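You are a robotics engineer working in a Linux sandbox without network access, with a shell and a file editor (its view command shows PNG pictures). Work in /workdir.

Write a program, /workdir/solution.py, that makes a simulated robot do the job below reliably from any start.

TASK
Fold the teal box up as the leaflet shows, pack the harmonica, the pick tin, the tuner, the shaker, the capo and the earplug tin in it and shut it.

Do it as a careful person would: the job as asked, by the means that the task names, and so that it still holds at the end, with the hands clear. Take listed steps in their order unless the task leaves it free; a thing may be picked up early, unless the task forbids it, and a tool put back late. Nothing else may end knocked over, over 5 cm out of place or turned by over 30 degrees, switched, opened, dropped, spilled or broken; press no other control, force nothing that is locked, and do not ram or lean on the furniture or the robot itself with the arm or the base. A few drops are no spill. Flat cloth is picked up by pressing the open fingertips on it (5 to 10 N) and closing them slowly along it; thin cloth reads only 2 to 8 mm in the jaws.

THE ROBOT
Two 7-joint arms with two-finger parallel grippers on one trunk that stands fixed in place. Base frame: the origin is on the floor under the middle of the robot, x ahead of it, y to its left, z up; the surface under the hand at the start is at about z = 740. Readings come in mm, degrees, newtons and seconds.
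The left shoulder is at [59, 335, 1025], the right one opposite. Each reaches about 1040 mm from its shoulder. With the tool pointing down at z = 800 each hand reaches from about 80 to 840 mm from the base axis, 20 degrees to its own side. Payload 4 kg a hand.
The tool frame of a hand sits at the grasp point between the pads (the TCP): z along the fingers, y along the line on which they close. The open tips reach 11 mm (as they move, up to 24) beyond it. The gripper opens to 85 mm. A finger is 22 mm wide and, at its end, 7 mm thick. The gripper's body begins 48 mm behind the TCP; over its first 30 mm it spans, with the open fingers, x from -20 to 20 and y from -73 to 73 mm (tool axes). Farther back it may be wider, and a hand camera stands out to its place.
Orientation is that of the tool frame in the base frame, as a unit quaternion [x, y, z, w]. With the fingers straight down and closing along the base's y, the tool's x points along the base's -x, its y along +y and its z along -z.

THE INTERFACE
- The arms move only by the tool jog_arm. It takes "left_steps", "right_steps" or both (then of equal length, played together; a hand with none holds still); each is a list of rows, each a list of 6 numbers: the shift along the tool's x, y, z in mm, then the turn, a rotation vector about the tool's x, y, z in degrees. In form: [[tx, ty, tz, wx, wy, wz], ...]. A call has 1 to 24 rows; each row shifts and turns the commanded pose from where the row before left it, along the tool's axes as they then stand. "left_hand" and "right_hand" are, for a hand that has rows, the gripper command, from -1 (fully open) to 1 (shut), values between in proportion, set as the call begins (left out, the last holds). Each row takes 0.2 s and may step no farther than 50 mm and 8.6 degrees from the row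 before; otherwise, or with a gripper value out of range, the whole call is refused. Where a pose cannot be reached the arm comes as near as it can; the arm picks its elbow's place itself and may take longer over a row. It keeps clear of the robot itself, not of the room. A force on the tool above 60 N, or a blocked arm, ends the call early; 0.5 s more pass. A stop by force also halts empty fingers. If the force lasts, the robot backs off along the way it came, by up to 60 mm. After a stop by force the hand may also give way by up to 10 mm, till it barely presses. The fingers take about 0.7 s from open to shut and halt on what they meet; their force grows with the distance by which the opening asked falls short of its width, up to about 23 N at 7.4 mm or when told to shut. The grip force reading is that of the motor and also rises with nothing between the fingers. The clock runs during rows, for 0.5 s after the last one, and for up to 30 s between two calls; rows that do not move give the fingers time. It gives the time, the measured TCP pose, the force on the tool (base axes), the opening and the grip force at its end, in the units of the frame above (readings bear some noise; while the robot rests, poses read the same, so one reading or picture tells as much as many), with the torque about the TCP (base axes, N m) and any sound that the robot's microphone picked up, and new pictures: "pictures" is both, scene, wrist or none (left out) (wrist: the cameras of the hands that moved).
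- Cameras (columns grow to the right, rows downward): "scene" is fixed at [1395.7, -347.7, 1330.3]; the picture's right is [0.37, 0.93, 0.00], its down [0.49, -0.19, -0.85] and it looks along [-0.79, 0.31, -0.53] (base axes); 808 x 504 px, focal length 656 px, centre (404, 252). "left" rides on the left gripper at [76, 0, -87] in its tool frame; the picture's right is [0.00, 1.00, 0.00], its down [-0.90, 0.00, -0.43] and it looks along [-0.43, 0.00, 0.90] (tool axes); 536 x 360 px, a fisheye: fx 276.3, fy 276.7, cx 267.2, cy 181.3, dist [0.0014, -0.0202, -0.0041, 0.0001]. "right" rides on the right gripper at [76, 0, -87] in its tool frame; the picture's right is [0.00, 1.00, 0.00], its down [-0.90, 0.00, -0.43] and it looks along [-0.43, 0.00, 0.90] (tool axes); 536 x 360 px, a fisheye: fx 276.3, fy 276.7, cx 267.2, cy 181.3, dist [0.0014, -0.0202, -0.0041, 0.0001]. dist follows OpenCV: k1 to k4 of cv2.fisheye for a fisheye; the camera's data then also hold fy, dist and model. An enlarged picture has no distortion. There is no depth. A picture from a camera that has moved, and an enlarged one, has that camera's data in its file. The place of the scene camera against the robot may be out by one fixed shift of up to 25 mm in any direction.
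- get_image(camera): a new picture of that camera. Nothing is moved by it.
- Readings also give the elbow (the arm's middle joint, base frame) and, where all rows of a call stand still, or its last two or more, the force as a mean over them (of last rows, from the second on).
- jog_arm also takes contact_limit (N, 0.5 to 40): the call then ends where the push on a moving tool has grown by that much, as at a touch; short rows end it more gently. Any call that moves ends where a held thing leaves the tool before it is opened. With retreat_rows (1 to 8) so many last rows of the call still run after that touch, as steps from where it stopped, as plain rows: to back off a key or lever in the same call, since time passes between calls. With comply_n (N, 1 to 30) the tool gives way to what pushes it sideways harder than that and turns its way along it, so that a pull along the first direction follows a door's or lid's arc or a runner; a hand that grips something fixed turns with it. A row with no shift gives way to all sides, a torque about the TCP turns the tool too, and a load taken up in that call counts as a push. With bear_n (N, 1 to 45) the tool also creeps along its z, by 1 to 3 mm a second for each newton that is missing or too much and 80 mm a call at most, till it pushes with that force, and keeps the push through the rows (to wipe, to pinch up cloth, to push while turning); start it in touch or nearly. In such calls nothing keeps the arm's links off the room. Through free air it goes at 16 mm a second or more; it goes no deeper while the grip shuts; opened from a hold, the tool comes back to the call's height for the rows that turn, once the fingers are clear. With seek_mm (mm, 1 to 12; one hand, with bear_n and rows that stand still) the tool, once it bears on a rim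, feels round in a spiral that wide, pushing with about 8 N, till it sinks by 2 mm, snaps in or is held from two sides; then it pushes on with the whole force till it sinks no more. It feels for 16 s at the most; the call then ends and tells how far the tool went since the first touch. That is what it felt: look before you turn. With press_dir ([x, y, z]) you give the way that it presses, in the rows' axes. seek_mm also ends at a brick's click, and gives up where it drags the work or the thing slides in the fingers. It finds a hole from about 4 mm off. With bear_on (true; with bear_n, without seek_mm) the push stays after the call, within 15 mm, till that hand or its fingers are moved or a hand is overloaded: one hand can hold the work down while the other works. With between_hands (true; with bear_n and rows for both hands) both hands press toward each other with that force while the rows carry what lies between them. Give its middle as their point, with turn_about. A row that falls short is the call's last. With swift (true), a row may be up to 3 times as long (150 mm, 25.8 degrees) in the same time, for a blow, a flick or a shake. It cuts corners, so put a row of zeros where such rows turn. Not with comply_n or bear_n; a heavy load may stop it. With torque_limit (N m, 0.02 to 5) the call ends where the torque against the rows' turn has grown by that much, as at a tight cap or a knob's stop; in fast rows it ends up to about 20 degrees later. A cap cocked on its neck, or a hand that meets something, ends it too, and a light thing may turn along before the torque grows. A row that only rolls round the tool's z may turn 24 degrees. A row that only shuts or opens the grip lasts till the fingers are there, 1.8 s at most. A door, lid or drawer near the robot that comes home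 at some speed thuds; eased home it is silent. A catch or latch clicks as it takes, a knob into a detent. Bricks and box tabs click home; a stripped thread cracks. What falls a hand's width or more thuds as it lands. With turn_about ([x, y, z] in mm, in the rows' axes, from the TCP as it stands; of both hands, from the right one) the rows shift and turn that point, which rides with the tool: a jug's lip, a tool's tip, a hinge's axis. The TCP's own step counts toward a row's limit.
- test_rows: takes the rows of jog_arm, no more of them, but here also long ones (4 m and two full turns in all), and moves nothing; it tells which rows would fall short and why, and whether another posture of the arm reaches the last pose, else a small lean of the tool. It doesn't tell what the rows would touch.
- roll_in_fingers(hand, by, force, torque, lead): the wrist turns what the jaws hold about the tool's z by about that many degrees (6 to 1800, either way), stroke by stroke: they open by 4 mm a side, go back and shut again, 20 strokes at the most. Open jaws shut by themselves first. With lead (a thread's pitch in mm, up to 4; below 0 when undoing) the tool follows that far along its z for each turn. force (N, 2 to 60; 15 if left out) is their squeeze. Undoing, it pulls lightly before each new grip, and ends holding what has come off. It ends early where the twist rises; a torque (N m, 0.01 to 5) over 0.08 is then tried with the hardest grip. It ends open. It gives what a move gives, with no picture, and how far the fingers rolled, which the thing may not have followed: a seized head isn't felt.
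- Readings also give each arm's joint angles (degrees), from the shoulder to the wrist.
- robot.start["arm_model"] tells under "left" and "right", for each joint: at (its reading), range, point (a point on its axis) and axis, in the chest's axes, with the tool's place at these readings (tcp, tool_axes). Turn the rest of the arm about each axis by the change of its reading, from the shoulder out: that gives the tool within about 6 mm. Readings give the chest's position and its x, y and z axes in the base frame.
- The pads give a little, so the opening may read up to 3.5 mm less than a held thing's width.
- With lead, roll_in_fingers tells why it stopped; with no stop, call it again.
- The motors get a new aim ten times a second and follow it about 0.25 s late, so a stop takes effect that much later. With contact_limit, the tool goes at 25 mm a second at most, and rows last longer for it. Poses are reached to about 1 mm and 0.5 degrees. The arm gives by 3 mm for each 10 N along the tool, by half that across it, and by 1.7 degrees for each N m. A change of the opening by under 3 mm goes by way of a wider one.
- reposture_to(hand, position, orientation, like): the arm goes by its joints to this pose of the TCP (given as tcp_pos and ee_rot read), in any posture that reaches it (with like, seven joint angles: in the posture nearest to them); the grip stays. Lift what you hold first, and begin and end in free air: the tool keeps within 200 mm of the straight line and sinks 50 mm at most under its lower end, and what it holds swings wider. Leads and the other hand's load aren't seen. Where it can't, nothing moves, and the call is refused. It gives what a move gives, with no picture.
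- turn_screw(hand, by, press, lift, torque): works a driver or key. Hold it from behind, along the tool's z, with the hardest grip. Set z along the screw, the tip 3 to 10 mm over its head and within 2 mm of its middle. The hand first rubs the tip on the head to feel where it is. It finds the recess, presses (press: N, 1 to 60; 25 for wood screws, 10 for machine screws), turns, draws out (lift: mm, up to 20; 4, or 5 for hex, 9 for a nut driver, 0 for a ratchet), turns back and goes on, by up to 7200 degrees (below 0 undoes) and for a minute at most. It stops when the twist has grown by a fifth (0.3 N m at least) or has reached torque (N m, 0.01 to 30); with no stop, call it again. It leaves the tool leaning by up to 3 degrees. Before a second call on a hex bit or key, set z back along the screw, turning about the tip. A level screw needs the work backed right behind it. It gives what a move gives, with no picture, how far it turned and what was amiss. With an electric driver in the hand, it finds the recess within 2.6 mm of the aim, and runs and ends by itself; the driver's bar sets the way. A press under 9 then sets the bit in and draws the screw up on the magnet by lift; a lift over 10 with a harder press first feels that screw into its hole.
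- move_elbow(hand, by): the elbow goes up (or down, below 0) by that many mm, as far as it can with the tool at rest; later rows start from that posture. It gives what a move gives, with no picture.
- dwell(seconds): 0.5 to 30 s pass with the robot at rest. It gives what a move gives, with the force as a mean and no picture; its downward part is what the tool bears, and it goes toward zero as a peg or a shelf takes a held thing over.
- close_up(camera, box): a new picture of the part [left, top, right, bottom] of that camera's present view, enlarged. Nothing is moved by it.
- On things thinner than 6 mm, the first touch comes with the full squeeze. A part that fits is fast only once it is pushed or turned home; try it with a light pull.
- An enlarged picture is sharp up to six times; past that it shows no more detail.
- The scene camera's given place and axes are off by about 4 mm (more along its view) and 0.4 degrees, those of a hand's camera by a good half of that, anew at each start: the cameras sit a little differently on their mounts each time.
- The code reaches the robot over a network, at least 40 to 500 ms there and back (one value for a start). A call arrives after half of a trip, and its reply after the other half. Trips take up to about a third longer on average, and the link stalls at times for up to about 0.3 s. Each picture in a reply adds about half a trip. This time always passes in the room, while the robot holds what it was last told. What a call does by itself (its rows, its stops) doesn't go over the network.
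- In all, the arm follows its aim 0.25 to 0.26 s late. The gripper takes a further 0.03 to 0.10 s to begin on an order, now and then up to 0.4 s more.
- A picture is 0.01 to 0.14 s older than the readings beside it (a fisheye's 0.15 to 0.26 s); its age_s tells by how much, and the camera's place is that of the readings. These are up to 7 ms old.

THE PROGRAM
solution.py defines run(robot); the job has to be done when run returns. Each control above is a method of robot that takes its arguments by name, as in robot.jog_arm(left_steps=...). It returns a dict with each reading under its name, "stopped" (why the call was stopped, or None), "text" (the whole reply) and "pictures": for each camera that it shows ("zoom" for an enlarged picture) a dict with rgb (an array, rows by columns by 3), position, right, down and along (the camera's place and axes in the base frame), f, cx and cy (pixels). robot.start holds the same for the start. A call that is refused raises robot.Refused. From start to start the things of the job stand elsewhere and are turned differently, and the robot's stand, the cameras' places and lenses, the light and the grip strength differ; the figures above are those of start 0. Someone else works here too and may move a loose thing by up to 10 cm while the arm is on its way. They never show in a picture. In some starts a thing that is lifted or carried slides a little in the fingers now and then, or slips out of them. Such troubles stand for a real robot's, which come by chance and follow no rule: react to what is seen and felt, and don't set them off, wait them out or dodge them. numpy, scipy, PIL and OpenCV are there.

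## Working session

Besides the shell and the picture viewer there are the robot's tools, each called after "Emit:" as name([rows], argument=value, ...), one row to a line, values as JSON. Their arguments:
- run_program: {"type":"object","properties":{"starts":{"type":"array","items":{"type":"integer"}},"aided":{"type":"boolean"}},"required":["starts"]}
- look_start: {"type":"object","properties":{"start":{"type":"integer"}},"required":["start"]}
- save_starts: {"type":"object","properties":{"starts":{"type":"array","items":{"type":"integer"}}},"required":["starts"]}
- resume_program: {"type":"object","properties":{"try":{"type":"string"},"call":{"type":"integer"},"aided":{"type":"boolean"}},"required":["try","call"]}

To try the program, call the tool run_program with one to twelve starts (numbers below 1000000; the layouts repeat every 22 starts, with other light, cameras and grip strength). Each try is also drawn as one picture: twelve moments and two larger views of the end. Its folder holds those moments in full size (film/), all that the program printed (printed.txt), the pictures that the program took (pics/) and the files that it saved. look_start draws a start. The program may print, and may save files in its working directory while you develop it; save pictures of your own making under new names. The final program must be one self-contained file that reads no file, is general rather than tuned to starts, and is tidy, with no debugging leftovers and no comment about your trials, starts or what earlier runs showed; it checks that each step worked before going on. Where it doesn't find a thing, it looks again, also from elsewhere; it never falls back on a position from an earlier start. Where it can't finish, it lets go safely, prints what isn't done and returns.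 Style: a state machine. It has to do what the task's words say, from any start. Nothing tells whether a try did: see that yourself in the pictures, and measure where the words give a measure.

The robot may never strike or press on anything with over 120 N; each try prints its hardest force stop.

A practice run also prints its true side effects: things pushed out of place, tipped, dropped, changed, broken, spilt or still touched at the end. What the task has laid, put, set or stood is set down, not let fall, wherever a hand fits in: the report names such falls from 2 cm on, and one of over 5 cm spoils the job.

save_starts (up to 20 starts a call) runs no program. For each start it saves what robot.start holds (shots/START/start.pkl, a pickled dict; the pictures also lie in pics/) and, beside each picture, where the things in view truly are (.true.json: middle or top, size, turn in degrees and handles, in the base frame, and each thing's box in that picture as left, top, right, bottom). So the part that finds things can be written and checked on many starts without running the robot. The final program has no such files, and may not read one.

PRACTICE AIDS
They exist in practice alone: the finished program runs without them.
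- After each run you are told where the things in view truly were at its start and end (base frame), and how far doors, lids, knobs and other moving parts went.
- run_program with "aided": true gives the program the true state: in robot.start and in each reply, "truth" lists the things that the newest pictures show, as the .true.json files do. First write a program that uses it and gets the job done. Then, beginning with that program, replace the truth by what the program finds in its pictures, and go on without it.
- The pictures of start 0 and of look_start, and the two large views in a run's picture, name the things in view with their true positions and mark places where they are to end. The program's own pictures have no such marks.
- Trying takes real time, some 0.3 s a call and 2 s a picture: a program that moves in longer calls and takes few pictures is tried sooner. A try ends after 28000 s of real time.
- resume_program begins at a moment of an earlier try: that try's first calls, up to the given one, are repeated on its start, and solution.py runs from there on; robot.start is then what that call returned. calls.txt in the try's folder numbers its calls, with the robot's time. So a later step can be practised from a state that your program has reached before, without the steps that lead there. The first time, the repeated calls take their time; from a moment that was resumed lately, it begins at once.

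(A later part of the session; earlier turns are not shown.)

```bash
cd /workdir; cat src/a_base.py src/e_arm.py src/g_cell.py src/l_machine.py
```

```text
"""Folds the teal box, packs six small things in it and shuts it.

Lengths are in mm, angles in degrees, forces in N. The box frame has its origin on the table under
the middle of the box's floor: u runs across the box, v toward the lid and w up.
"""
import itertools
import re
from collections import Counter, namedtuple

import cv2
import numpy as np
from scipy import ndimage
from scipy.spatial.transform import Rotation

TABLE = 740.0
X, Y, Z = np.eye(3)


class Failed(Exception):
    """A step did not have the effect that it should have had."""


# ---------------------------------------------------------------- geometry

def vec(*parts):
    return np.array(parts, float)


def norm(v):
    return float(np.linalg.norm(v))


def unit(v):
    return np.asarray(v, float) / norm(v)


def cos_sin(angle):
    return np.cos(np.radians(angle)), np.sin(np.radians(angle))


def wrap(angle, period=360.0):
    return (angle + period / 2) % period - period / 2


def bearing(v):
    return float(np.degrees(np.arctan2(v[1], v[0])))


def turned(rotvec):
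    return Rotation.from_rotvec(rotvec, degrees=True).as_matrix()


def rotvec_of(matrix):
    return Rotation.from_matrix(matrix).as_rotvec(degrees=True)


def pointing(heading, lean=0.0, toward=0.0):
    """Tool axes: fingers down, camera on the side `heading`, body leant over to the side `toward`."""
    return turned(turned(toward * Z) @ Y * lean) @ turned(heading * Z) @ np.diag([1.0, -1.0, -1.0])


def tip_length(opening):
    """How far the fingertips reach beyond the TCP."""
    return float(np.interp(opening, [0, 20, 43, 65, 85], [24, 23.6, 21.5, 17.3, 11]))


TIP = (0, 0, tip_length(0))
LEADING_EDGE = (-11, 0, TIP[2])     # the edge of the shut fingertips that faces away from the camera
Pose = namedtuple("Pose", "place axes")


def pose_at(point, axes, part=TIP):
    """The pose of the TCP that brings `part`, a point in tool axes, to `point`."""
    return Pose(np.asarray(point, float) - axes @ vec(*part), axes)


def shifted(pose, shift):
    return Pose(pose.place + shift, pose.axes)


def rectangle(length, width):
    return np.array([(1, 1), (-1, 1), (-1, -1), (1, -1)]) * vec(length, width) / 2


def circle(diameter):
    return np.c_[cos_sin(np.arange(0, 360, 15))] * diameter / 2


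def mirrored(half):
    """An outline that is symmetric in u, from its half."""
    return np.array(half + [(-u, v) for u, v in half[::-1]], float)


def laid(outline, x, y, yaw):
    """A flat outline, turned by yaw and moved to (x, y)."""
    c, s = cos_sin(yaw)
    return np.asarray(outline, float) @ np.array([[c, s], [-s, c]]) + (x, y)


def gap_between(a, b, shifts=(0, 0)):
    """The gap between two convex outlines, below 0 if they overlap, for each shift of the first."""
    edges = np.vstack([a - np.roll(a, 1, 0), b - np.roll(b, 1, 0)])
    normals = edges[:, ::-1] * (1, -1) / np.linalg.norm(edges, axis=1, keepdims=True)
    pa, pb, moved = a @ normals.T, b @ normals.T, np.asarray(shifts) @ normals.T
    return np.maximum(pa.min(0) - pb.max(0) + moved, pb.min(0) - pa.max(0) - moved).max(-1)
# ---------------------------------------------------------------- arms

MAX_ROWS = 24
WRIST = 310.0                   # from the wrist's centre to the TCP
REACH = (290.0, 712.0)          # workable distances from the shoulder to the wrist's centre
FULL_STRETCH = 728.0


class Arm:
    """One arm. `aim` is the pose that it was last told to take."""

    def __init__(self, robot, readings, name):
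        self.robot, self.readings, self.name = robot, readings, name
        self.side = 1 if name == "left" else -1
        self.shoulder = vec(59, 335 * self.side, 1025)
        self.aim = self.pose
        self.load = None        # the thing that it holds, and the pose in which it took it

    @property
    def pose(self):
        axes = Rotation.from_quat(self.readings[self.name + "_ee_rot"]).as_matrix()
        return Pose(vec(*self.readings[self.name + "_tcp_pos"]), axes)

    @property
    def elbow(self):
        return vec(*self.readings[self.name + "_elbow"])

    @property
    def force(self):
        return vec(*self.readings[self.name + "_contact_force"])

    @property
    def opening(self):
        return self.readings[self.name + "_gripper_width"]

    def height_of(self, part):
        """How high over the table a point of the tool is."""
        place, axes = self.pose
        return (place + axes @ part)[2] - TABLE

    def call(self, control, **arguments):
        reply = getattr(self.robot, control)(**arguments)
        self.readings.update(reply)
        return reply

    def sync(self):
        self.aim = self.pose

    def blocks(self):
        """Convex blocks that enclose the arm, from the fingers to the shoulder."""
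        place, axes = self.pose
        joints = place - WRIST * axes[:, 2], self.elbow, self.shoulder
        cube = corners_of(*[(-45, 45)] * 3)
        links = [np.vstack([start + cube, end + cube]) for start, end in zip(joints, joints[1:])]
        return [place + block @ axes.T for block in hand_blocks(self.opening)] + links

    def stretch(self, pose):
        return norm(pose.place - WRIST * pose.axes[:, 2] - self.shoulder)

    def drawn_in(self, pose):
        """The pose, moved level toward the shoulder as far as the arm's length asks."""
        x, y, z = pose.place - WRIST * pose.axes[:, 2] - self.shoulder
        excess = np.hypot(x, y) - np.sqrt(max(FULL_STRETCH ** 2 - z ** 2, 0))
        return shifted(pose, -max(excess, 0) * unit((x, y, 0)))

    def split(self, pose):
        """A pose's lean (a rotation vector) and heading, the latter within the last joint's range."""
        across = np.cross(-Z, pose.axes[:, 2])
        lean = across / max(norm(across), 1e-9) * np.degrees(np.arctan2(norm(across), -pose.axes[2, 2]))
        outward = bearing(pose.place - self.shoulder)
        return lean, outward + wrap(bearing(turned(-lean) @ pose.axes[:, 0]) - outward)

    def twist(self, pose):
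        return abs(self.split(pose)[1] - bearing(pose.place - self.shoulder))

    def reaches(self, pose, limit=REACH[1]):
        return REACH[0] < self.stretch(pose) < limit and self.twist(pose) < 135

    def divide(self, poses, step, turn):
        """The way through the poses, in steps of one row each."""
        way = []
        for start, end in zip([self.aim, *poses], poses):
            shift, spin = end.place - start.place, rotvec_of(start.axes.T @ end.axes)
            count = max(1, int(np.ceil(max(norm(shift) / step, norm(spin) / turn))))
            way += [Pose(start.place + k * shift, start.axes @ turned(k * spin)) for k in np.arange(1, count + 1) / count]
        return way

    def rows_for(self, way):
        rows = [np.r_[(end.place - start.place) @ start.axes, rotvec_of(start.axes.T @ end.axes)].tolist()
                for start, end in zip([self.aim, *way], way)]
        self.aim = way[-1]
        return {self.name + "_steps": rows}

    def follow(self, poses, step=45, turn=8, opening=None, wait=0.0, **options):
        """Goes through the poses and waits there. Tells whether a contact limit ended the move.

        Card that slides between the fingers is reported as a lost load; that does not end the move.
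        """
        way = self.divide(poses, step, turn) + [[self.aim, *poses][-1]] * round(wait / 0.2)
        if opening is not None:
            options[self.name + "_hand"] = float(np.clip(1 - opening / 42.5, -1, 1))
        slips = 0
        while way and slips < 12:
            stopped = self.call("jog_arm", **self.rows_for(way[:MAX_ROWS]), **options)["stopped"]
            if not stopped:
                way = way[MAX_ROWS:]
                continue
            self.sync()
            row = re.search(r"row (\d+).*held thing", stopped)
            if row and not self.load:
                way, slips = way[min(int(row[1]), len(way)) - 1:], slips + 1
            elif "contact_limit" in options and not row:
                return True
            else:
                raise Failed(f"the {self.name} hand {stopped}")
        return False

    def shift(self, by, **options):
        return self.follow([self.drawn_in(shifted(self.aim, by))], **options)

    def grip(self, opening):
        self.follow([], opening=opening, wait=0.2)

    def settle(self, pose, within=0.7):
        """Goes to a pose in free air and takes out what the arm falls short by."""
        self.follow([pose], wait=0.2)
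        for _ in range(2):
            self.sync()
            if norm(self.aim.place - pose.place) < within:
                break
            self.follow([pose], wait=0.2)
        self.sync()

    def travel(self, pose, height=110, via=(), step=45, **options):
        """Goes up, over the points `via` and down to a pose, with the TCP at least `height` over the table."""
        self.sync()
        stops = np.array([vec(*p[:2], max(p[2], TABLE + height)) for p in (self.aim.place, *via, pose.place)])
        marks = np.r_[0, (np.linalg.norm(np.diff(stops, axis=0), axis=1) + 0.01).cumsum()]
        (lean0, heading0), (lean1, heading1) = self.split(self.aim), self.split(pose)
        count = int(max(marks[-1] / step, np.hypot(norm(lean1 - lean0), heading1 - heading0) / 7.5)) + 1
        way = [Pose(vec(*(np.interp(k * marks[-1], marks, column) for column in stops.T)),
                    turned(lean0 + k * (lean1 - lean0)) @ pointing(heading0 + k * (heading1 - heading0)))
               for k in np.linspace(0, 1, count + 1)]
        self.follow([self.drawn_in(stop) for stop in (*way, pose)], step, wait=0.2, **options)
        if norm(self.pose.place - self.aim.place) > 12:
            raise Failed(f"the {self.name} hand fell short of its aim")

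    def raise_elbow(self):
        """Swings the elbow back up if it has sunk to one side."""
        place, axes = self.pose
        axis, upper = unit(place - WRIST * axes[:, 2] - self.shoulder), self.elbow - self.shoulder
        spoke = upper - (upper @ axis) * axis
        sunk = norm(spoke) * norm(axis[:2]) - spoke[2]
        if sunk > 25:
            self.call("move_elbow", hand=self.name, by=float(sunk - 8))

    def reposture(self, pose):
        """Goes to a pose with the elbow up and the last joint near the middle of its range."""
        swing = -self.side * bearing(pose.place - self.shoulder)
        self.call("reposture_to", hand=self.name, position=pose.place.tolist(),
                  orientation=Rotation.from_matrix(pose.axes).as_quat().tolist(), like=[swing, 25, 0, 80, 0, 60, 0])
        self.sync()

    def press(self, force, direction, poses=(), **options):
        """Pushes in a direction (base axes) with a set force, while going through the poses."""
        along = (self.aim.axes.T @ unit(direction)).tolist()
        return self.follow(poses, bear_n=force, press_dir=along, **options)

    def ease_off(self, rise):
        """Ends a downward push, by which the arm has given, and then goes up."""
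        self.sync()
        self.shift(-np.clip(0.75 * self.force[2], 8, 35) * self.plumb(), step=8)
        self.shift(rise * Z, wait=0.2)
        self.sync()

    def plumb(self):
        """The way to push for a force straight down: the arm gives more across itself than along."""
        return unit(-Z + 0.33 * unit((self.shoulder - self.aim.place) * (1, 1, 0)))


def move_together(ways, **options):
    """Moves both hands at once. `ways` gives each arm as many poses, a short step apart."""
    one, other = ways
    reply = one.call("jog_arm", **one.rows_for(ways[one]), **other.rows_for(ways[other]), **options)
    for arm in ways:
        arm.sync()
    if reply["stopped"]:
        raise Failed(f"the hands {reply['stopped']}")
# ---------------------------------------------------------------- the robot at its table

CARRY = 94                      # the TCP's height at which a held thing passes over the box's walls
Hold = namedtuple("Hold", "hand point axes force away")     # `away`: the v at which the other hand waits


class Cell:
    """The robot and what it knows of the table, the box and the things."""

    def __init__(self, robot):
        self.robot, self.readings = robot, dict(robot.start)
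        self.arms = self.left, self.right = [Arm(robot, self.readings, name) for name in ("left", "right")]
        self.mounts = {camera: np.zeros(6) for camera in ("left", "right", "scene")}
        self.box = self.table = None
        self.scene = None       # a whole view of the scene camera, if that camera is of use
        self.place = None       # where the box is to be folded
        self.holding = None     # how a hand now holds the box down
        self.things, self.packed = {}, set()

    def other(self, arm):
        return self.left if arm is self.right else self.right

    def view(self, camera, frame=None):
        """A new picture, or an enlarged part of one, with the arms masked out."""
        if frame is None:
            picture = self.robot.get_image(camera=camera)["pictures"][camera]
        else:
            picture = self.robot.close_up(camera=camera, box=frame)["pictures"]["zoom"]
        blocks = [block for arm in self.arms for block in arm.blocks()[:4 if arm.name == camera else None]]
        return View(picture, self.mounts[camera], blocks)

    def scene_view(self):
        """The part of the scene camera's view that holds the box."""
        points = self.box.point(corners_of((-150, 150), (-180, 300), (0, self.box.height + 30)))
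        pixels = self.scene.project(points).clip(0, self.scene.rgb.shape[1::-1])
        frame = np.r_[pixels.min(0), pixels.max(0)].astype(int).tolist()
        return self.view("scene", frame if np.ptp(pixels, axis=0).min() > 30 else None)

    def look(self, *changed, reach=24):
        """Brings the box's place and folds up to date; the folds `changed` may have moved far."""
        views = ([self.scene_view()] if self.scene else []) + [self.view(arm.name) for arm in self.arms]
        if not self.track(views, changed, reach):
            raise Failed("the box is not where it was")

    def track(self, views, changed, reach):
        """Follows the box in the views; the packed things go with it."""
        x, y, yaw = self.box.place
        found = self.box.track(views, changed, reach)
        for thing in map(self.things.get, self.packed):
            turn = self.box["yaw"] - yaw
            thing.place = vec(*laid(thing.place[:2] - (x, y), *self.box.place[:2], turn), thing.place[2] + turn)
        return found

    @property
    def midline(self):
        return 0.0 if self.place is None else self.place[1] + 60

    def rest(self, arm):
        """Takes a hand out of the other one's way."""
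        pose = Pose(vec(470, self.midline - 50 + 315 * arm.side, TABLE + 370), pointing(0, 10, 180))
        if norm(arm.pose.place - pose.place) > 20:
            arm.travel(pose, 150)

    def approach(self, arm, point, axes, part=TIP, **options):
        """Brings a hand to a point in the box frame, around the hand that holds the box."""
        start, via = self.box.local(arm.pose.place), []
        if self.holding and abs(start[0] - point[0]) > 70:
            lane = self.holding.point[1] + 115 * arm.side
            via = [self.box.point((u, lane, 0)) for u, v, _ in (start, point) if (lane - v) * arm.side > 0]
        arm.travel(self.box.pose(point, axes, part), max(110, self.box.height + 55), via, **options)

    def trace(self, arm, points, axes, part=TIP, step=12, **options):
        """Leads a part of the hand through points in the box frame."""
        return arm.follow([self.box.pose(point, axes, part) for point in points], step, **options)

    def descend(self, arm, point, axes, part=TIP):
        """Comes down on a free spot beside the box, feeling for anything that lies there."""
        self.approach(arm, (*point[:2], max(point[2], 28)), axes, part, opening=0)
        if point[2] < 24 and self.trace(arm, [point], axes, part, contact_limit=6):
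            raise Failed("something lies where the fingers have to go")

    def hold(self, hold):
        """Pins the box down with one hand. Gives the other hand."""
        arm = getattr(self, hold.hand)
        if self.holding is not hold:
            self.release()
            self.approach(self.other(arm), (0, hold.away, 120), pointing(0), opening=0)
            self.approach(arm, hold.point + 25 * Z, hold.axes, opening=0)
            arm.settle(self.box.pose(hold.point + 6 * Z, hold.axes), within=1.5)
            arm.press(hold.force, arm.plumb() + 0.17 * (hold.point[2] > CARD) * self.box.axes @ Y, wait=1.2, bear_on=True)
            arm.sync()
            self.holding = hold
            if arm.force[2] < 0.5 * hold.force:
                raise Failed(f"the {arm.name} hand does not bear on the box")
            self.look()
        return self.other(arm)

    def release(self):
        if self.holding:
            arm, self.holding = getattr(self, self.holding.hand), None
            arm.ease_off(50)

    def let_go(self):
        """Puts back what is carried and lifts both hands clear, the one that holds the box last."""
        for arm in sorted(self.arms, key=lambda arm: bool(self.holding) and self.holding.hand == arm.name):
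            arm.sync()
            if arm.load:
                (thing, pose), arm.load = arm.load, None
                if arm.opening > 10:
                    arm.travel(shifted(pose, 25 * Z), CARRY, step=25)
                    arm.follow([pose], contact_limit=10)
                thing.place = vec(*arm.pose.place[:2], thing.place[2])
            if self.holding and self.holding.hand == arm.name:
                self.release()
            if arm.aim.place[2] < TABLE + 200:
                if 4 < arm.opening < 70:
                    arm.grip(arm.opening + 10)
                arm.shift(-40 * arm.aim.axes[:, 2], step=10)
                arm.shift(130 * Z, step=25)
            arm.raise_elbow()
# ---------------------------------------------------------------- the state machine

State = namedtuple("State", "work goal following recovery")
STATES = {
    "survey": State(survey, "find the box and the things", "make room", None),
    "make room": State(make_room, "move things out of the way", "centre", "look again"),
    "centre": State(centre, "slide the blank within reach", "sides", "clear again"),
    "sides": State(sides, "fold the sides up", "ears", "clear again"),
    "ears": State(ears, "fold the ears in", "front wall", "clear again"),
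    "front wall": State(front_wall, "roll the front wall over the ears", "lid flaps", "clear again"),
    "lid flaps": State(lid_flaps, "fold the lid's wings and flap", "pack", "clear again"),
    "pack": State(pack, "pack the things", "shut", "look again"),
    "shut": State(shut, "shut the lid", "done", "look again"),
    "look again": State(look_again, "find the box and the things again", None, None),
    "clear again": State(clear_again, "make room again", None, None),
}
ATTEMPTS = 5


def let_go(cell):
    for _ in range(2):
        try:
            return cell.let_go()
        except (Failed, cell.robot.Refused) as trouble:
            print(f"While letting go: {trouble}.")


def run_from(cell, state):
    """Runs the states in turn. A recovery state leads back to the state that failed."""
    pending, failures = state, Counter()
    while state != "done":
        try:
            STATES[state].work(cell)
            state = pending = STATES[state].following or pending
        except (Failed, cell.robot.Refused) as trouble:
            print(f"Trying to {STATES[state].goal}: {trouble}.")
            let_go(cell)
            failures[state] += 1
            if failures[state] == ATTEMPTS:
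                break
            state = STATES[state].recovery or state
    return pending


def run(robot):
    state = run_from(Cell(robot), "survey")
    if state == "done":
        print("The box is folded, packed and shut.")
    while state != "done":
        print(f"Not done: {STATES[state].goal}.")
        state = STATES[state].following
```

```bash
cd /workdir; cat src/j_fold.py src/k_shut.py
```

```text
# ---------------------------------------------------------------- folding

UPRIGHT = pointing(0)
CROSSWISE = pointing(-90)
HOLD_FOR_SIDES = Hold("left", vec(0, 45, CARD), pointing(0, 22, 90), 35, -145)
HOLD_FOR_BACK_EARS = Hold("right", vec(0, -35, CARD), pointing(0, 22, -90), 30, 155)
HOLD_FOR_FRONT = Hold("left", vec(0, 25, CARD), pointing(90, 20, 90), 35, -165)
HOLD_FOR_FLAPS = Hold("right", vec(0, 175, CARD), pointing(0, 35, -90), 35, 285)
RAISED = 17                     # from this angle on, a fingertip fits under a panel


def centre(cell):
    """Slides the flat blank under both hands to where they reach all of it."""
    grips = {cell.left: ((0, 200, 7), pointing(0, 10, 90)), cell.right: ((0, -40, 7), pointing(0, 10, -90))}
    for attempt in range(7):
        make_room(cell)
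        for arm in sorted(cell.arms, key=lambda arm: arm.pose.place[2]):
            arm.travel(shifted(cell.box.pose(*grips[arm]), 80 * Z), opening=0)
        cell.look(reach=48)
        start = vec(*cell.box.place)
        miss = cell.place - start
        if (abs(miss) < vec(7, 6, 2.5) * (1 + attempt / 4)).all():
            return
        if in_the_way(cell):
            continue
        miss *= min(1.15, 150 / (norm(miss[:2]) + 3.5 * abs(miss[2])))
        for arm in grips:
            arm.follow([shifted(cell.box.pose(*grips[arm]), 45 * Z)])
        move_together({arm: [shifted(cell.box.pose(*grips[arm]), h * Z) for h in (15, 3, 0)] for arm in grips})
        move_together({arm: [arm.aim] * 4 for arm in grips}, bear_n=8)
        count = int(np.clip((norm(miss[:2]) + 3.5 * abs(miss[2])) / 7, 6, MAX_ROWS))
        stages = [Box(*(start + (k + 1) / count * miss)) for k in range(count)]
        sunk = {arm: (arm.aim.place - cell.box.pose(*grips[arm]).place) * Z for arm in grips}
        move_together({arm: [shifted(box.pose(*grips[arm]), sunk[arm]) for box in stages] for arm in grips}, bear_n=8)
        move_together({arm: [shifted(arm.aim, h * Z) for h in (8, 20, 50, 85)] for arm in grips})
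        cell.box = Box(*(start + 0.75 * miss))      # the fingers slip on the card
    raise Failed("the blank does not follow the hands")


def crease(cell, hold, name, least, fold, *arguments):
    """Works on a crease until its panel stays up at `least` degrees or more."""
    for _ in range(3):
        if cell.box[name] < least:
            fold(cell, cell.hold(hold), *arguments)
            cell.look(*(beyond(name) if name.endswith("side") else [name]))
    if cell.box[name] < least:
        raise Failed(f"the {name} springs back to {cell.box[name]:.0f} degrees")


def lift_edge(cell, arm, hinge, outward, width, axes, force, stages=(15, 35, 55), run_up=0):
    """Raises a flat panel by friction: the fingers push its edge toward the crease and go up on an arc."""
    def ray(angle):
        c, s = cos_sin(angle)
        return cell.box.axes @ (c * outward + s * Z)

    beside = vec(*hinge, 4) + (width + 18) * outward
    cell.descend(arm, beside + run_up * outward, axes)
    cell.trace(arm, [beside], axes)
    arm.settle(cell.box.pose(beside, axes))
    if not arm.shift(-6 * Z, step=1, contact_limit=2):
        arm.shift(1.5 * Z)
    arm.press(force, -ray(0), [shifted(arm.aim, 0.3 * Z)], wait=1.0)
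    for start, end in zip((0, *stages), stages):
        arc = [shifted(arm.aim, width * (ray(angle) - ray(start))) for angle in np.linspace(start, end, 7)[1:]]
        arm.press(force, -ray((start + end) / 2), arc)
    arm.sync()
    arm.shift(0.8 * width * ray(0) + 8 * Z, step=12)
    arm.sync()


def fold_side(cell, arm, s):
    """Bends a side wall well past upright and keeps it there until the crease has set."""
    def arc(*angles):
        return [(s * (107.5 + 38 * c + 1.5 * n), -20, 1.5 + 38 * n - 1.5 * c) for c, n in map(cos_sin, angles)]

    if cell.box[SIDES[s] + " side"] < RAISED:
        lift_edge(cell, arm, (96.5 * s, 10), s * X, 47.2, UPRIGHT, 14)
        cell.look(SIDES[s] + " side")
    else:
        cell.descend(arm, (160 * s, 10, 8), UPRIGHT)
    cell.trace(arm, [(160 * s, 10, 8), (128 * s, -5, 12), *arc(90, 105, 120, 135, 145)], UPRIGHT)
    arm.settle(arm.aim)
    arm.follow([], wait=4.6)
    cell.trace(arm, [*arc(135, 115, 90), (130 * s, -20, 42), (130 * s, -20, 85)], UPRIGHT, wait=0.2)


def fold_ear(cell, arm, s, end):
    """Sweeps an ear round the corner of the box (end: -1 at the front, 1 at the back) until its crease has set."""
    def behind(angle, height, gap=0):
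        c, n = cos_sin(angle)
        radius, offset = 44 - 2 * end, min(11 * abs(c) + 8.8 * n * (angle > 20) + 1.5, 14) + gap
        point = (s * (97.5 - radius * n + offset * c), end * (68.2 + radius * c + offset * n), height)
        return point, pointing(0, 0 if gap else s * 4 * max(0, 1 - angle / 90))

    def swing(spots, step, **options):
        return arm.follow([cell.box.pose(*behind(*spot)) for spot in spots], step, **options)

    cell.descend(arm, *behind(0, 8, gap=24))
    # The finger rises as the ear crosses the floor's crease, in which the ear's corner would catch.
    if swing([(angle, np.interp(angle, (40, 85), (8, 12))) for angle in range(0, 111, 11)], 15, contact_limit=9):
        arm.shift(9 * Z, step=4)
        if swing([(110, 20)], 15, contact_limit=9):
            raise Failed("an ear catches on its way round")
    swing([(122, 10), (134, 8), (145, 8), (156, 8)], 15, wait=3.0)
    swing([(140, 12), (120, 20), (100, 30), (80, 40), (65, 50), (60, 90)], 20, wait=0.2)


def straighten_side(cell, arm, s):
    cell.descend(arm, (140 * s, -10, 30), UPRIGHT)
    cell.trace(arm, [(107 * s, -10, 30), (107 * s, -10, 30), (130 * s, -10, 30)], UPRIGHT, step=6)
    arm.shift(60 * Z, wait=0.2)


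def sides(cell):
    for s, name in SIDES.items():
        crease(cell, HOLD_FOR_SIDES, name + " side", 70, fold_side, s)


def fold_ears(cell, end):
    hold, part, least = (HOLD_FOR_BACK_EARS, " back ear", 74) if end > 0 else (HOLD_FOR_SIDES, " front ear", 76)
    for s in (1, -1):
        crease(cell, hold, SIDES[s] + part, least, fold_ear, s, end)


def ears(cell):
    for _ in range(2):
        fold_ears(cell, -1)
        fold_ears(cell, 1)
        cell.look(*(name for name in PANELS if name.endswith("ear")))


def roll_over(cell, arm):
    """Raises the front wall with one finger, rolls its inner half over the ears with the other, and pinches."""
    def straddle(v, w, lean, opening):
        return (0, v, w), pointing(0, lean, -90), (0, opening / 2, tip_length(opening))

    cell.approach(arm, *straddle(-150, 90, 30, 46), opening=46)
    arm.settle(cell.box.pose(*straddle(-150, 32, 55, 46)), within=1.5)
    arm.follow([cell.box.pose(*straddle(v, w, 55, 46)) for v, w in ((-110, 32), (-74, 35))], 8)
    for stage in ((-75, 32, 38, 43), (-77, 29, 24, 39), (-77, 26, 16, 36), (-76, 20, 8, 34), (-74, 5, 0, 34)):
        if arm.follow([cell.box.pose(*straddle(*stage))], 4, 4, stage[3], contact_limit=28) or arm.force[2] > 38:
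            raise Failed("the front wall jams as it is rolled over")
    arm.follow([cell.box.pose(*straddle(-74, 5, 0, 24))], 4, opening=24)
    cell.trace(arm, [(0, -65, 5)], UPRIGHT, step=1, opening=0, wait=1.4)
    if arm.opening > 13:
        cell.trace(arm, [(0, -70, 7)], UPRIGHT, step=1, wait=2.0)
    if not 5 < arm.opening < 13:
        raise Failed(f"the rolled front wall is {arm.opening:.0f} mm thick")


def seat_tabs(cell):
    """The right hand leans aside and keeps the rolled wall together, while the left one presses on its top."""
    left, right, axes = cell.left, cell.right, pointing(80, 22, 180)
    cell.trace(right, [(0, -68, 8)], UPRIGHT, step=2, opening=16)
    cell.trace(right, [(25, -67.5, 11)], pointing(0, 15, 0), step=6)
    right.grip(5)
    cell.release()
    cell.trace(left, [(-50, 10, 75)], axes, step=25)
    left.raise_elbow()
    cell.trace(left, [(-50, -67, 70)], axes, step=25)
    left.settle(cell.box.pose((-50, -67, 61), axes), within=1.5)
    left.press(40, left.plumb(), wait=2.0, bear_on=True)
    for opening in (16, 5, 30):         # this works the tabs to and fro across their slots
        right.grip(opening)
    height = left.height_of(TIP)
    left.ease_off(25)
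    right.shift(70 * Z)
    cell.trace(left, [(-50, 25, 90)], axes, step=25)
    cell.approach(left, (-40, 150, 110), pointing(60, 15, 120))
    cell.approach(right, (0, -100, 110), UPRIGHT)
    if not 45 < height < 55:
        raise Failed(f"the front wall's top stays {height:.0f} mm high")


def front_wall(cell):
    box = cell.box
    arm = cell.hold(HOLD_FOR_FRONT)
    for s, name in SIDES.items():
        if box[name + " side"] < 82:
            straighten_side(cell, arm, s)
    if box["front wall"] < RAISED and box["wall top"] + box["inner wall"] < 45:
        lift_edge(cell, arm, (0, -120), -Y, 49, CROSSWISE, 16)
        cell.trace(arm, [(0, -185, 8), (0, -150, 10), (0, -128, 28), (0, -107, 30)], CROSSWISE, step=8)
        cell.trace(arm, [(0, -125, 35), (0, -165, 35), (0, -165, 85)], CROSSWISE, wait=0.2)
        cell.look("wall top", "front wall")
        if box["wall top"] + box["inner wall"] < 45:
            raise Failed("the inner wall did not come up")
    if box["front wall"] < RAISED:
        lift_edge(cell, arm, (0, -71.5), -Y, 50, CROSSWISE, 16, run_up=25)
        arm.shift(40 * Z, wait=0.2)
        cell.look("front wall")
        if box["front wall"] < RAISED:
            raise Failed("the front wall did not come up")
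    if box["front wall"] < 80:
        roll_over(cell, arm)
    else:
        cell.approach(arm, (0, -68, 70), UPRIGHT, opening=30)
        cell.trace(arm, [(0, -68, 8)], UPRIGHT, contact_limit=10)
    seat_tabs(cell)
    box.state.update(dict.fromkeys(TRAY, 90.0))
    cell.look("front wall")
    if box["front wall"] < 82:
        raise Failed("the front wall's tabs are not home")
    box.state.update(dict.fromkeys(TRAY, 90.0))
    box.locked = True


def draw_back(cell):
    """Takes the box by its front wall and draws it back to its place, if it has strayed from there."""
    arm, wall = cell.right, vec(0, -68, 30)
    for _ in range(3):
        if (abs(cell.place - cell.box.place) < (30, 26, 12)).all():
            return
        cell.release()
        make_room(cell)
        cell.rest(cell.left)
        cell.approach(arm, wall + 40 * Z, UPRIGHT, opening=30)
        if not cell.trace(arm, [wall], UPRIGHT, contact_limit=8):
            arm.grip(0)
            arm.follow([Box(*cell.place).pose(wall, UPRIGHT)], 6, 1.5)
            arm.grip(30)
        arm.shift(90 * Z, step=20, wait=0.2)
        cell.look(reach=120)
    raise Failed("the box does not follow the hand")


def fold_wing(cell, arm, s):
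    """Presses a wing flat on the lid for as long as leaves it leaning in a little."""
    axes, again = pointing(0, 10 - 10 * s, 180), cell.box[SIDES[s] + " wing"] > 70
    if cell.box[SIDES[s] + " wing"] < RAISED:
        lift_edge(cell, arm, (91.9 * s, 192), s * X, 38.8, UPRIGHT, 13, (20, 50))
    else:
        cell.descend(arm, (145 * s, 192, 7), UPRIGHT)
    cell.trace(arm, [(145 * s, 192, 7), (122 * s, 192, 8), (102 * s, 192, 22)], UPRIGHT, step=15)
    v = 205 + 5 * s
    cell.trace(arm, [(84 * s, v, 24), (70 * s, v, 18), (68 * s, v, 5)], axes, step=25, wait=2.0 if again else 3.0 - 0.6 * s)
    cell.trace(arm, [(72 * s, v, 25), (92 * s, v, 32), (112 * s, v, 32), (112 * s, v, 85)], axes, step=18, wait=0.2)


def fold_flap(cell, arm):
    """Bends the flap only to upright, so that it keeps the spring that later holds the lid shut."""
    if cell.box["flap"] < RAISED:
        lift_edge(cell, arm, (0, 251.6), Y, 38.4, CROSSWISE, 15, (20, 50))
    else:
        cell.descend(arm, (0, 304, 7), CROSSWISE)
    cell.trace(arm, [(0, 304, 7), (0, 282, 8), (0, 262, 22), (0, 255, 24)], CROSSWISE, wait=1.6)
    cell.trace(arm, [(0, 290, 24), (0, 290, 85)], CROSSWISE, step=20, wait=0.2)


def lid_flaps(cell):
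    draw_back(cell)
    fold_ears(cell, 1)
    crease(cell, HOLD_FOR_FLAPS, "near wing", 88, fold_wing, -1)
    crease(cell, HOLD_FOR_FLAPS, "flap", 40, fold_flap)
    crease(cell, HOLD_FOR_FLAPS, "far wing", 88, fold_wing, 1)
# ---------------------------------------------------------------- shutting

HOLD_FOR_LID = Hold("right", vec(0, -75, 50), pointing(-90, 28, -90), 22, 240)
ON_LID = (0, -22.5, tip_length(45))     # the fingertip of the half-open hand that rests on the lid
# The fingertip's way (v, w, lean) behind the lid: it raises the lid, slides down to the back wall,
# where a push turns that wall rather than the lid, and then takes both over the box.
RAISE_LID = [(228, 54, 28), (207, 81, 28), (183, 100, 28), (163, 107, 30), (139, 100, 33), (122.5, 20, 35)]
RAISE_BACK_WALL = [(119, 37, 33), (114.5, 53, 31), (101.5, 69.5, 29), (85, 79, 28), (63, 83.5, 28), (31.5, 80.5, 28),
                   (23, 78.5, 30)]


def ray(angle):
    return vec(0, *cos_sin(angle))


def behind_lid(box, v, w, lean):
    return box.pose((0, v, w), pointing(90, lean, 90), LEADING_EDGE)


def around_flap(box, slope, bend):
    """The open hand with one fingertip on the flap and one on the lid, for a slope of the lid and bend of the flap."""
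    tip = vec(0, 71.5, 2) + 47.1 * ray(88) + 133 * ray(slope) + 25 * ray(slope + bend) + 1.5 * ray(slope + bend - 90)
    c, s = cos_sin(bend)
    lean = np.degrees(np.arcsin((25 * s + 1.5 - 1.5 * c) / 45)) - 180 + slope
    return box.pose(tip, pointing(0, lean, -90), (0, 22.5, tip_length(45)))


def loosen_lid(cell, arm):
    """Lifts the flat lid by its flap, so that it stays high enough for the fingers to get behind it."""
    axes, part, hinge = pointing(0, 15, 90), (0, 4.5, TIP[2]), vec(0, 118.6, 2)
    cell.descend(arm, (0, 286, 15), axes, part)
    arm.settle(arm.aim)
    cell.trace(arm, [(0, 252, 15)], axes, part, 8)
    cell.trace(arm, [hinge + 134.5 * ray(angle) for angle in np.linspace(12, 72, 9)], axes, part, 20, wait=0.8)
    way_back = [hinge + radius * ray(angle) for radius, angle in ((137, 58), (142, 45), (165, 35), (175, 35), (200, 43))]
    cell.trace(arm, way_back, axes, part, 20, wait=0.2)


def bring_lid_over(cell):
    box = cell.box
    if box["back wall"] < RAISED:
        crease(cell, HOLD_FOR_LID, "lid", 22, loosen_lid)
    arm = cell.hold(HOLD_FOR_LID)
    cell.approach(arm, (0, 265, 140), pointing(90))
    arm.follow([behind_lid(box, 256, 48, 5), behind_lid(box, 233, 48, 28)], 20)
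    arm.follow([behind_lid(box, *spot) for spot in RAISE_LID], 12, 5)
    arm.follow([behind_lid(box, *spot) for spot in RAISE_BACK_WALL], 7)
    cell.right.sync()
    cell.right.shift(box.axes @ vec(-4, -8, 18), step=6)
    cell.holding = None
    cell.trace(cell.right, [(0, -120, 110)], HOLD_FOR_LID.axes, step=30)
    arm.follow([behind_lid(box, 20.5, 77, 32)], 3, 5)
    cell.trace(cell.right, [(0, -110, 150)], pointing(0, 10, -90), step=45, opening=45, wait=0.2)
    box.state.update({"back wall": 90.0, "lid": 64.0, "near back ear": 90.0, "far back ear": 90.0})
    cell.look("lid")
    if not 143 < box.lid_slope < 170:
        raise Failed("the lid did not come over the box")


def tuck_flap(cell):
    """The right hand bends the flap in behind the front wall while the left one backs the box."""
    box, left, right = cell.box, cell.left, cell.right
    right.settle(shifted(around_flap(box, 155, 42), 25 * Z))
    right.follow([around_flap(box, 155, 42)], 8)
    left.follow([behind_lid(box, v, w, 25) for v, w in ((50, 95), (90, 70), (88, 38), (74, 38))], 15)
    right.follow([around_flap(box, 155, bend) for bend in range(50, 121, 10)], 4)
    right.follow([around_flap(box, *stage) for stage in ((160, 119), (164, 117), (167, 114))], 4)
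    right.follow([box.pose((0, v, w), pointing(0, lean, -90), ON_LID)
                  for v, w, lean in ((-28, 71, 18), (-34, 66, 8), (-36, 56, 0))], 4)


def press_lid(cell):
    """Presses the lid home, takes the hands away and sees whether it stays."""
    box, right = cell.box, cell.right
    cell.trace(right, [(0, -36, 49.5)], UPRIGHT, ON_LID, 2, wait=2.0)
    height = right.height_of(ON_LID)
    cell.left.shift(box.axes @ vec(0, 30, 10), step=8)
    right.shift(14 * Z, step=2)
    for arm in cell.arms:
        cell.approach(arm, (0, 170 * arm.side, 150), pointing(0, 15, 90 * arm.side))
    right.call("dwell", seconds=4)
    box.state.update({"back wall": 89.0, "lid": 91.0, "flap": 90.0})
    cell.look("lid")
    if height > 54 or box.lid_slope < 171:
        raise Failed("the lid does not stay shut")


def shut(cell):
    cell.look()
    if cell.box.lid_slope < 60:
        draw_back(cell)
    if cell.box.lid_slope < 165:
        bring_lid_over(cell)
        tuck_flap(cell)
    else:
        cell.rest(cell.left)
        cell.approach(cell.right, (0, -36, 85), UPRIGHT, ON_LID, opening=45)
    press_lid(cell)
```

```bash
cd /workdir; cat src/i_handle.py src/h_find.py
```

```text
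# ---------------------------------------------------------------- moving the things

Grasp = namedtuple("Grasp", "arm pose opening")


def in_box(cell, thing):
    return cell.box.locked and gap_between(laid(INSIDE, *cell.box.place), thing.outline()) < -12


def beneath(cell, thing):
    """The packed things on which a fallen thing lies."""
    return [other for other in map(cell.things.get, cell.packed - {thing.name})
            if gap_between(other.outline(), thing.outline()) < -5]


def obstacles_for(cell, thing, inside, ignored=()):
    """The outlines that a thing and the fingers around it have to keep clear of."""
    if inside:
        parts = [laid(rectangle(*size), u, v, 0) for size, u, v in (
            ((20, 170), 102, 0), ((20, 170), -102, 0), ((220, 20), 0, -71), ((220, 20), 0, 74))]
        parts = [laid(part, *cell.box.place) for part in parts]
    else:
        parts = cell.box.outlines(margin=20, above=12)
    return parts + [other.outline() for other in cell.things.values() if other is not thing and other not in ignored]


def plan_grasp(cell, thing, arms):
    """The hand, pose and opening that take a thing from above with room for the fingers, or None."""
    inside, under = in_box(cell, thing), beneath(cell, thing)
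    obstacles, options = obstacles_for(cell, thing, inside, under), []
    for arm, yaw, play in itertools.product(arms, range(0, 180, 15) if thing.round else thing.place[2:], (24, 14, 8)):
        place = vec(*thing.place[:2], yaw)
        pose = grip_pose(arm, thing, place, 20 if under else CARD * inside)
        gap = clearance(finger_outline(thing, place, play), obstacles)
        if gap > -1 and arm.reaches(pose):
            merit = play + min(gap, 8) - abs(arm.stretch(pose) - 430) / 60 - arm.twist(pose) / 60
            options.append((merit, Grasp(arm, pose, grip_width(thing) + play)))
    return max(options, key=lambda option: option[0], default=(0, None))[1]


def slide_pose(arm, thing, lean):
    """The hand leaning out from its shoulder: around a round thing, or with its fingertips on any other."""
    outward = bearing(thing.middle - arm.shoulder)
    axes = pointing(outward, lean, outward + 180)
    if thing.round:
        return pose_at(vec(*thing.place[:2], TABLE + 8), axes, (-6, 0, tip_length(thing.size[0])))
    return pose_at(thing.middle + thing.size[2] / 2 * Z, axes, LEADING_EDGE)


def next_stroke(cell, thing):
    """The stroke that brings a thing nearer to where it can be picked up."""
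    obstacles = obstacles_for(cell, thing, in_box(cell, thing))
    if clearance(thing.outline(), cell.box.outlines()) < -15:
        return vec(*plan_nudge(thing, obstacles), 0)
    return vec(*plan_stroke(thing, obstacles + cell.box.outlines(), cell.table, cell.arms), 0)


def slide(cell, thing, stroke):
    """Slides a thing by one stroke, unless it turns out to lie elsewhere."""
    arms = sorted(cell.arms, key=lambda arm: norm(thing.middle + stroke / 2 - arm.shoulder))
    ways = [(arm, lean) for limit in (REACH[1], FULL_STRETCH) for lean in range(10, 66, 5) for arm in arms
            if all(arm.reaches(shifted(slide_pose(arm, thing, lean), shift), limit) for shift in (0, stroke))]
    if not ways:
        raise Failed(f"the {thing.name} is out of reach")
    arm, lean = ways[0]
    cell.rest(cell.other(arm))
    arm.travel(shifted(slide_pose(arm, thing, lean), 50 * Z), travel_height(cell, arm, thing), opening=70)
    if recheck(cell, arm, thing, 16, 45) > 30:
        return
    arm.follow([shifted(slide_pose(arm, thing, lean), 22 * Z)], wait=0.4)
    if recheck(cell, arm, thing) > 8:
        return
    pose = slide_pose(arm, thing, lean)
    if thing.round and not in_box(cell, thing):
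        if take_hold(Grasp(arm, pose, thing.size[0] + 16), thing):
            arm.shift(stroke + Z, step=10)
            arm.grip(thing.size[0] + 14)
            thing.place = thing.place + stroke
    else:
        arm.follow([shifted(pose, (18 if thing.round else 7) * Z - 2 * unit(stroke))], step=4, opening=0)
        arm.press(6, arm.plumb(), wait=1.0)
        arm.press(6, arm.plumb(), [shifted(arm.aim, stroke)], step=7)
        thing.place = thing.place + stroke
    arm.sync()
    arm.shift(40 * Z, step=15)


def travel_height(cell, arm, thing):
    return 60 if norm((arm.pose.place - thing.middle)[:2]) < 50 else max(130, cell.box.height + 55)


def take_hold(grasp, thing):
    """Comes down around a thing and shuts the fingers. Tells whether they hold it."""
    arm, pose, opening = grasp
    arm.sync()
    if not arm.follow([shifted(pose, thing.size[2] * Z), pose], opening=opening, contact_limit=8):
        arm.grip(0)
        for thing.size in (thing.size, thing.rolled, thing.size):
            if -4.5 < arm.opening - grip_width(thing) < 2.5:
                return True
        arm.grip(opening)
    return False


def pick_up(cell, thing, arms):
    """Takes a thing up, by one of `arms` if possible, first sliding it to a better spot if need be. Gives the hand."""
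    misses = 0
    for _ in range(14):
        grasp = plan_grasp(cell, thing, arms) or plan_grasp(cell, thing, cell.arms)
        if not grasp:
            slide(cell, thing, next_stroke(cell, thing))
            continue
        arm = grasp.arm
        cell.rest(cell.other(arm))
        arm.travel(shifted(grasp.pose, 60 * Z), travel_height(cell, arm, thing), opening=grasp.opening)
        if recheck(cell, arm, thing, 16, 45) > 30 or not (grasp := plan_grasp(cell, thing, [arm])):
            continue
        arm.travel(shifted(grasp.pose, (thing.size[2] + 4) * Z), 0, step=20, opening=grasp.opening)
        if recheck(cell, arm, thing) > 6 or not (grasp := plan_grasp(cell, thing, [arm])):
            continue
        if take_hold(grasp, thing):
            arm.load = thing, grasp.pose
            arm.shift(12 * Z, step=6)
            return arm
        arm.shift(60 * Z, step=20)
        misses += 1
        if misses == 3:
            break
    raise Failed(f"the {thing.name} could not be picked up")


def way_down(cell, thing, pose):
    """A sideways offset with which the thick part of the fingers passes the rim of the box."""
    across = pose.axes[:, 1]
    ends = [cell.box.local(pose.place + s * (grip_width(thing) / 2 + 14) * across)[:2] for s in (-1, 1)]
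    gaps = [gap_between(rectangle(0.1, 0.1), INSIDE, end) for end in ends]
    return (np.clip(gaps[0] + 8, 0, 7) - np.clip(gaps[1] + 8, 0, 7)) * across


def set_down(cell, arm, thing, place, foot):
    """Carries the held thing to a place, allowing for how it sits in the fingers, and lets go once it stands."""
    pose = grip_pose(arm, thing, place, foot)
    aside = way_down(cell, thing, pose) if foot else 0
    arm.travel(shifted(pose, aside + 28 * Z), CARRY if cell.box.height > 20 else 65, step=25)
    held = Thing(thing.name, (*arm.pose.place[:2], place[2]), thing.size, foot + 28).fit([cell.view(arm.name)], 12, 2)
    if arm.opening < grip_width(thing) - 6:
        raise Failed(f"the {thing.name} slipped out of the fingers")
    if held.seen:
        pose = shifted(pose, -pose.axes[:, 0] * ((held.middle - arm.pose.place) @ pose.axes[:, 0]))
    arm.sync()
    if not arm.follow([shifted(pose, aside + height * Z) for height in (26, 4)], contact_limit=10):
        arm.follow([shifted(pose, height * Z) for height in (3, -1.5)], contact_limit=10)
    if arm.pose.place[2] > pose.place[2] + 12:
        raise Failed(f"the {thing.name} met something on its way down")
    arm.load = None
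    arm.grip(grip_width(thing) + 6)
    thing.place, thing.foot = place, foot
    arm.follow([shifted(pose, 16 * Z), shifted(pose, aside + 30 * Z), shifted(pose, aside + 70 * Z)], step=15)
    arm.shift(25 * Z, opening=70, wait=0.4)
    if recheck(cell, arm, thing) > 12:
        raise Failed(f"the {thing.name} did not stay where it was put")


def sweep(cell):
    """The outlines that the blank covers on its way to where it is folded, and the zone of that work."""
    start = vec(*cell.box.place)
    way = [laid(FLAT_OUTLINE, *(start + k * (cell.place - start))) for k in np.linspace(0.15, 0.9, 7)]
    return way + [laid(WORK_ZONE, *cell.place)]


def parking_place(cell, arms, thing):
    """The nearest place out of the way that all of `arms` reach, with its cost."""
    others = [other.outline() for other in cell.things.values() if other is not thing]
    keep_off, options = sweep(cell) + [laid(FLAT_OUTLINE, *cell.box.place)], []
    reached = np.all([within_reach(arm, GRID) for arm in arms], 0)
    spots = GRID[reached & (cell.table.margin(GRID) > 25) & (cell.table.margin(GRID + (0, 55)) > 0)]
    for yaw in range(0, 180, 15):
        outline = thing.outline((0, 0, yaw))
        lack = ((20 - cell.table.margin(spots[:, None] + outline).min(1)).clip(0)
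                + (8 - clearance(outline, keep_off, spots)).clip(0) + (26 - clearance(outline, others, spots)).clip(0))
        cost = np.linalg.norm(spots - thing.place[:2], axis=1) + 0.3 * abs(wrap(yaw - thing.place[2], 180)) + 40 * lack
        options.append((cost.min(), (*spots[cost.argmin()], yaw)))
    return min(options)


def in_the_way(cell):
    return [thing for name, thing in cell.things.items()
            if name not in cell.packed and clearance(thing.outline(), sweep(cell)) < 1]


def make_room(cell):
    for _ in range(2 * len(KINDS)):
        if not in_the_way(cell):
            return
        moves = [(parking_place(cell, [arm], thing)[0] + 0.1 * norm(thing.middle - arm.shoulder)
                  + 1000 * (not plan_grasp(cell, thing, [arm])), thing, arm)
                 for thing in in_the_way(cell) for arm in cell.arms]
        _, thing, arm = min(moves, key=lambda move: move[0])
        arm = pick_up(cell, thing, [arm])
        set_down(cell, arm, thing, vec(*parking_place(cell, [arm], thing)[1]), 0)
    raise Failed("things still lie in the way")


def clear_again(cell):
    look_again(cell)
    make_room(cell)


def free_slot(cell, thing):
    """The thing's own place in the box or, if something lies there, the nearest free one."""
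    u, v, turn, _ = SLOTS[thing.name]
    shifts = corners_of(range(-150, 151, 2), range(-100, 101, 2))
    shifts = shifts[(abs(shifts + (u, v)) < (75, 45)).all(1)]
    spots, obstacles, options = laid(shifts + (u, v), *cell.box.place), obstacles_for(cell, thing, True), []
    for extra in (0, 90):
        place = (0, 0, cell.box["yaw"] + turn + extra)
        gap = np.minimum(clearance(thing.outline(place), obstacles, spots) - 2,
                         clearance(finger_outline(thing, place, 6), obstacles, spots))
        cost = np.linalg.norm(shifts, axis=1) + extra / 3 + 5 * (-gap).clip(0) ** 2
        options.append((cost.min(), gap[cost.argmin()], (*spots[cost.argmin()], place[2])))
    _, gap, place = min(options)
    if gap < -3:
        raise Failed(f"there is no room in the box for the {thing.name}")
    return vec(*place)


def pack(cell):
    cell.release()
    while ready := [cell.things[name] for name in SLOTS if name not in cell.packed and SLOTS[name].after <= cell.packed]:
        thing = min(ready, key=lambda thing: (not plan_grasp(cell, thing, cell.arms), thing.place[0]))
        slot = free_slot(cell, thing)
        able = [arm for arm in cell.arms if arm.reaches(grip_pose(arm, thing, slot, CARD))]
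        arm = pick_up(cell, thing, able)
        if arm not in able:
            set_down(cell, arm, thing, vec(*parking_place(cell, cell.arms, thing)[1]), 0)
            arm = pick_up(cell, thing, able)
        arm.travel(shifted(grip_pose(arm, thing, free_slot(cell, thing), CARD), 60 * Z), CARRY, step=25)
        cell.look()
        set_down(cell, arm, thing, free_slot(cell, thing), CARD)
        cell.packed.add(thing.name)
    check_packing(cell)


def overhang(cell, thing):
    """How far, and which way, a packed thing reaches to where the lid's wings and flap come down."""
    corners = cell.box.local(np.insert(thing.outline(), 2, TABLE, axis=1))
    return cell.box.axes @ ((corners.min(0) + (86, 56, 1)).clip(max=0) + (corners.max(0) - (85, 68, 1)).clip(0))


def check_packing(cell):
    """Sees that all the things lie in the box, and slides any that would be in the lid's way."""
    for _ in range(6):
        cell.rest(cell.left)
        cell.approach(cell.right, (-60, 0, 120), pointing(0), opening=85)
        views = [cell.view("right")]
        cell.packed = {name for name, thing in cell.things.items()
                       if (thing.fit(views, 8, 9).seen or thing.fit(views, 32, 45).seen) and in_box(cell, thing)}
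        if len(cell.packed) < len(KINDS):
            raise Failed("not to be seen in the box: " + ", ".join(KINDS.keys() - cell.packed))
        thing = max(cell.things.values(), key=lambda thing: norm(overhang(cell, thing)))
        excess = overhang(cell, thing)
        if not excess.any():
            return
        slide(cell, thing, -excess - 6 * unit(excess))
    cell.packed.remove(thing.name)
    raise Failed(f"the {thing.name} lies in the lid's way")
# ---------------------------------------------------------------- finding the box and the things

STATIONS = [(430, 170, 390, 10), (680, 150, 390, 32), (560, 130, 300, 5), (340, 150, 300, 0)]  # x, y, height, lean


def tour(cell):
    """Looks over the table from one station after the other.

    From the second on, it gives the scene view that the arms block least, and all the hands' views so far.
    """
    scenes, views = [], []
    for x, y, height, lean in STATIONS:
        for arm in sorted(cell.arms, key=lambda arm: arm.side * (arm.pose.place[1] - cell.midline)):
            place = vec(x, cell.midline - lean + arm.side * y, TABLE + height)
            arm.travel(Pose(place, pointing(0, lean, 180)), 280, opening=85)
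        scenes.append(cell.view("scene"))
        views += [cell.view(arm.name) for arm in cell.arms]
        if len(scenes) > 1:
            yield [max(scenes, key=lambda view: view.clear.sum()), *views]


def calibrate(cell, views):
    """Fits the cameras' mounts to the flat blank, seen by each hand from three sides."""
    box, cell.scene = cell.box, views[0]
    scenes, views = views[:1], views[1:]
    for arm in cell.arms:
        cell.rest(cell.other(arm))
        for heading, height in ((-80, 170), (0, 260), (80, 170)):
            arm.travel(Pose(vec(min(box["x"], 600) - 20, box["y"] + 50, TABLE + height), pointing(heading, 15, 180)), 150)
            views.append(cell.view(arm.name))
        scenes.append(cell.scene_view())
    cell.rest(arm)
    scenes.append(cell.scene_view())
    box.fit(views + scenes, spans=(24, 12, 8, 4, 2, 2), calibrate=True)
    if box.fit(scenes, spans=[2]) < 0.6:
        cell.scene = None
    if box.fit(views, spans=(4, 2)) < 0.6:
        raise Failed("the blank's edges do not fit the pictures")


def search_area(cell, taken):
    """The map of where a thing can lie: on the table, within reach, and not where the things `taken` lie."""
    nearest = np.min([np.linalg.norm(MAP - arm.shoulder[:2], axis=2) for arm in cell.arms], 0)
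    area = (cell.table.margin(MAP) > -8) & (nearest < FULL_STRETCH + WRIST + 30)
    for thing in taken:
        if thing.name not in cell.packed:
            area &= gap_between(rectangle(1, 1), thing.outline(), MAP) > 2
    return area


def spot_things(cell, views):
    """Finds the things that are not packed yet. Tells whether the views show them all."""
    found = []
    for name in sorted(KINDS.keys() - cell.packed, key=lambda name: (name == "harmonica", name == "shaker", name)):
        thing = find_thing(name, views, search_area(cell, found), cell.box, cell.things.get(name))
        if thing:
            found.append(thing)
            cell.things[name] = thing
    return len(found) + len(cell.packed) == len(KINDS)


def recheck(cell, arm, thing, reach=12, swing=18):
    """Looks at a thing from the hand over it. Gives how far it lies from where it was thought to be."""
    before = thing.place
    if thing.fit([cell.view(arm.name)], reach, swing).seen and norm(thing.place[:2] - before[:2]) <= reach:
        return norm(thing.place[:2] - before[:2]) + 0.5 * abs(wrap(thing.place[2] - before[2], 180))
    others = [other for other in cell.things.values() if other is not thing]
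    area, views = search_area(cell, others) & (np.linalg.norm(MAP - before[:2], axis=2) < 170), []
    for rise in (-110 * arm.aim.axes[:, 2], 70 * Z - 60 * unit(arm.aim.axes[:, 0] * (1, 1, 0))):
        arm.shift(rise, opening=85, wait=0.4)
        views.append(cell.view(arm.name))
    found = find_thing(thing.name, views, area, cell.box, thing)
    if not found:
        raise Failed(f"the {thing.name} is not where it was")
    thing.place, thing.size = found.place, found.size
    return np.inf


def survey(cell):
    for arm in cell.arms[::-1]:
        arm.sync()
        arm.shift((TABLE + 380 - arm.aim.place[2]) * Z)
        arm.reposture(Pose(vec(430, 170 * arm.side, TABLE + 390), pointing(0, 10, 180)))
    for views in tour(cell):
        cell.box = find_blank(views[1:])
        if cell.box:
            cell.box.fit(views[1:], spans=(14, 8, 4))
            cell.box.fit(views, spans=(24, 12, 8, 4), calibrate=True)
            cell.table = Table(views, cell.box)
            if len(cell.table.borders) >= 3 and spot_things(cell, views):
                cell.place = choose_place(cell.table, cell.things.values(), cell.arms)
                return calibrate(cell, views)
    raise Failed("the blank, the table's edges or some of the things are not to be seen")


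def look_again(cell):
    for views in tour(cell):
        if cell.track(views, cell.box.loose, 24) and spot_things(cell, views):
            return
    raise Failed("the box or some of the things are not to be seen")
```

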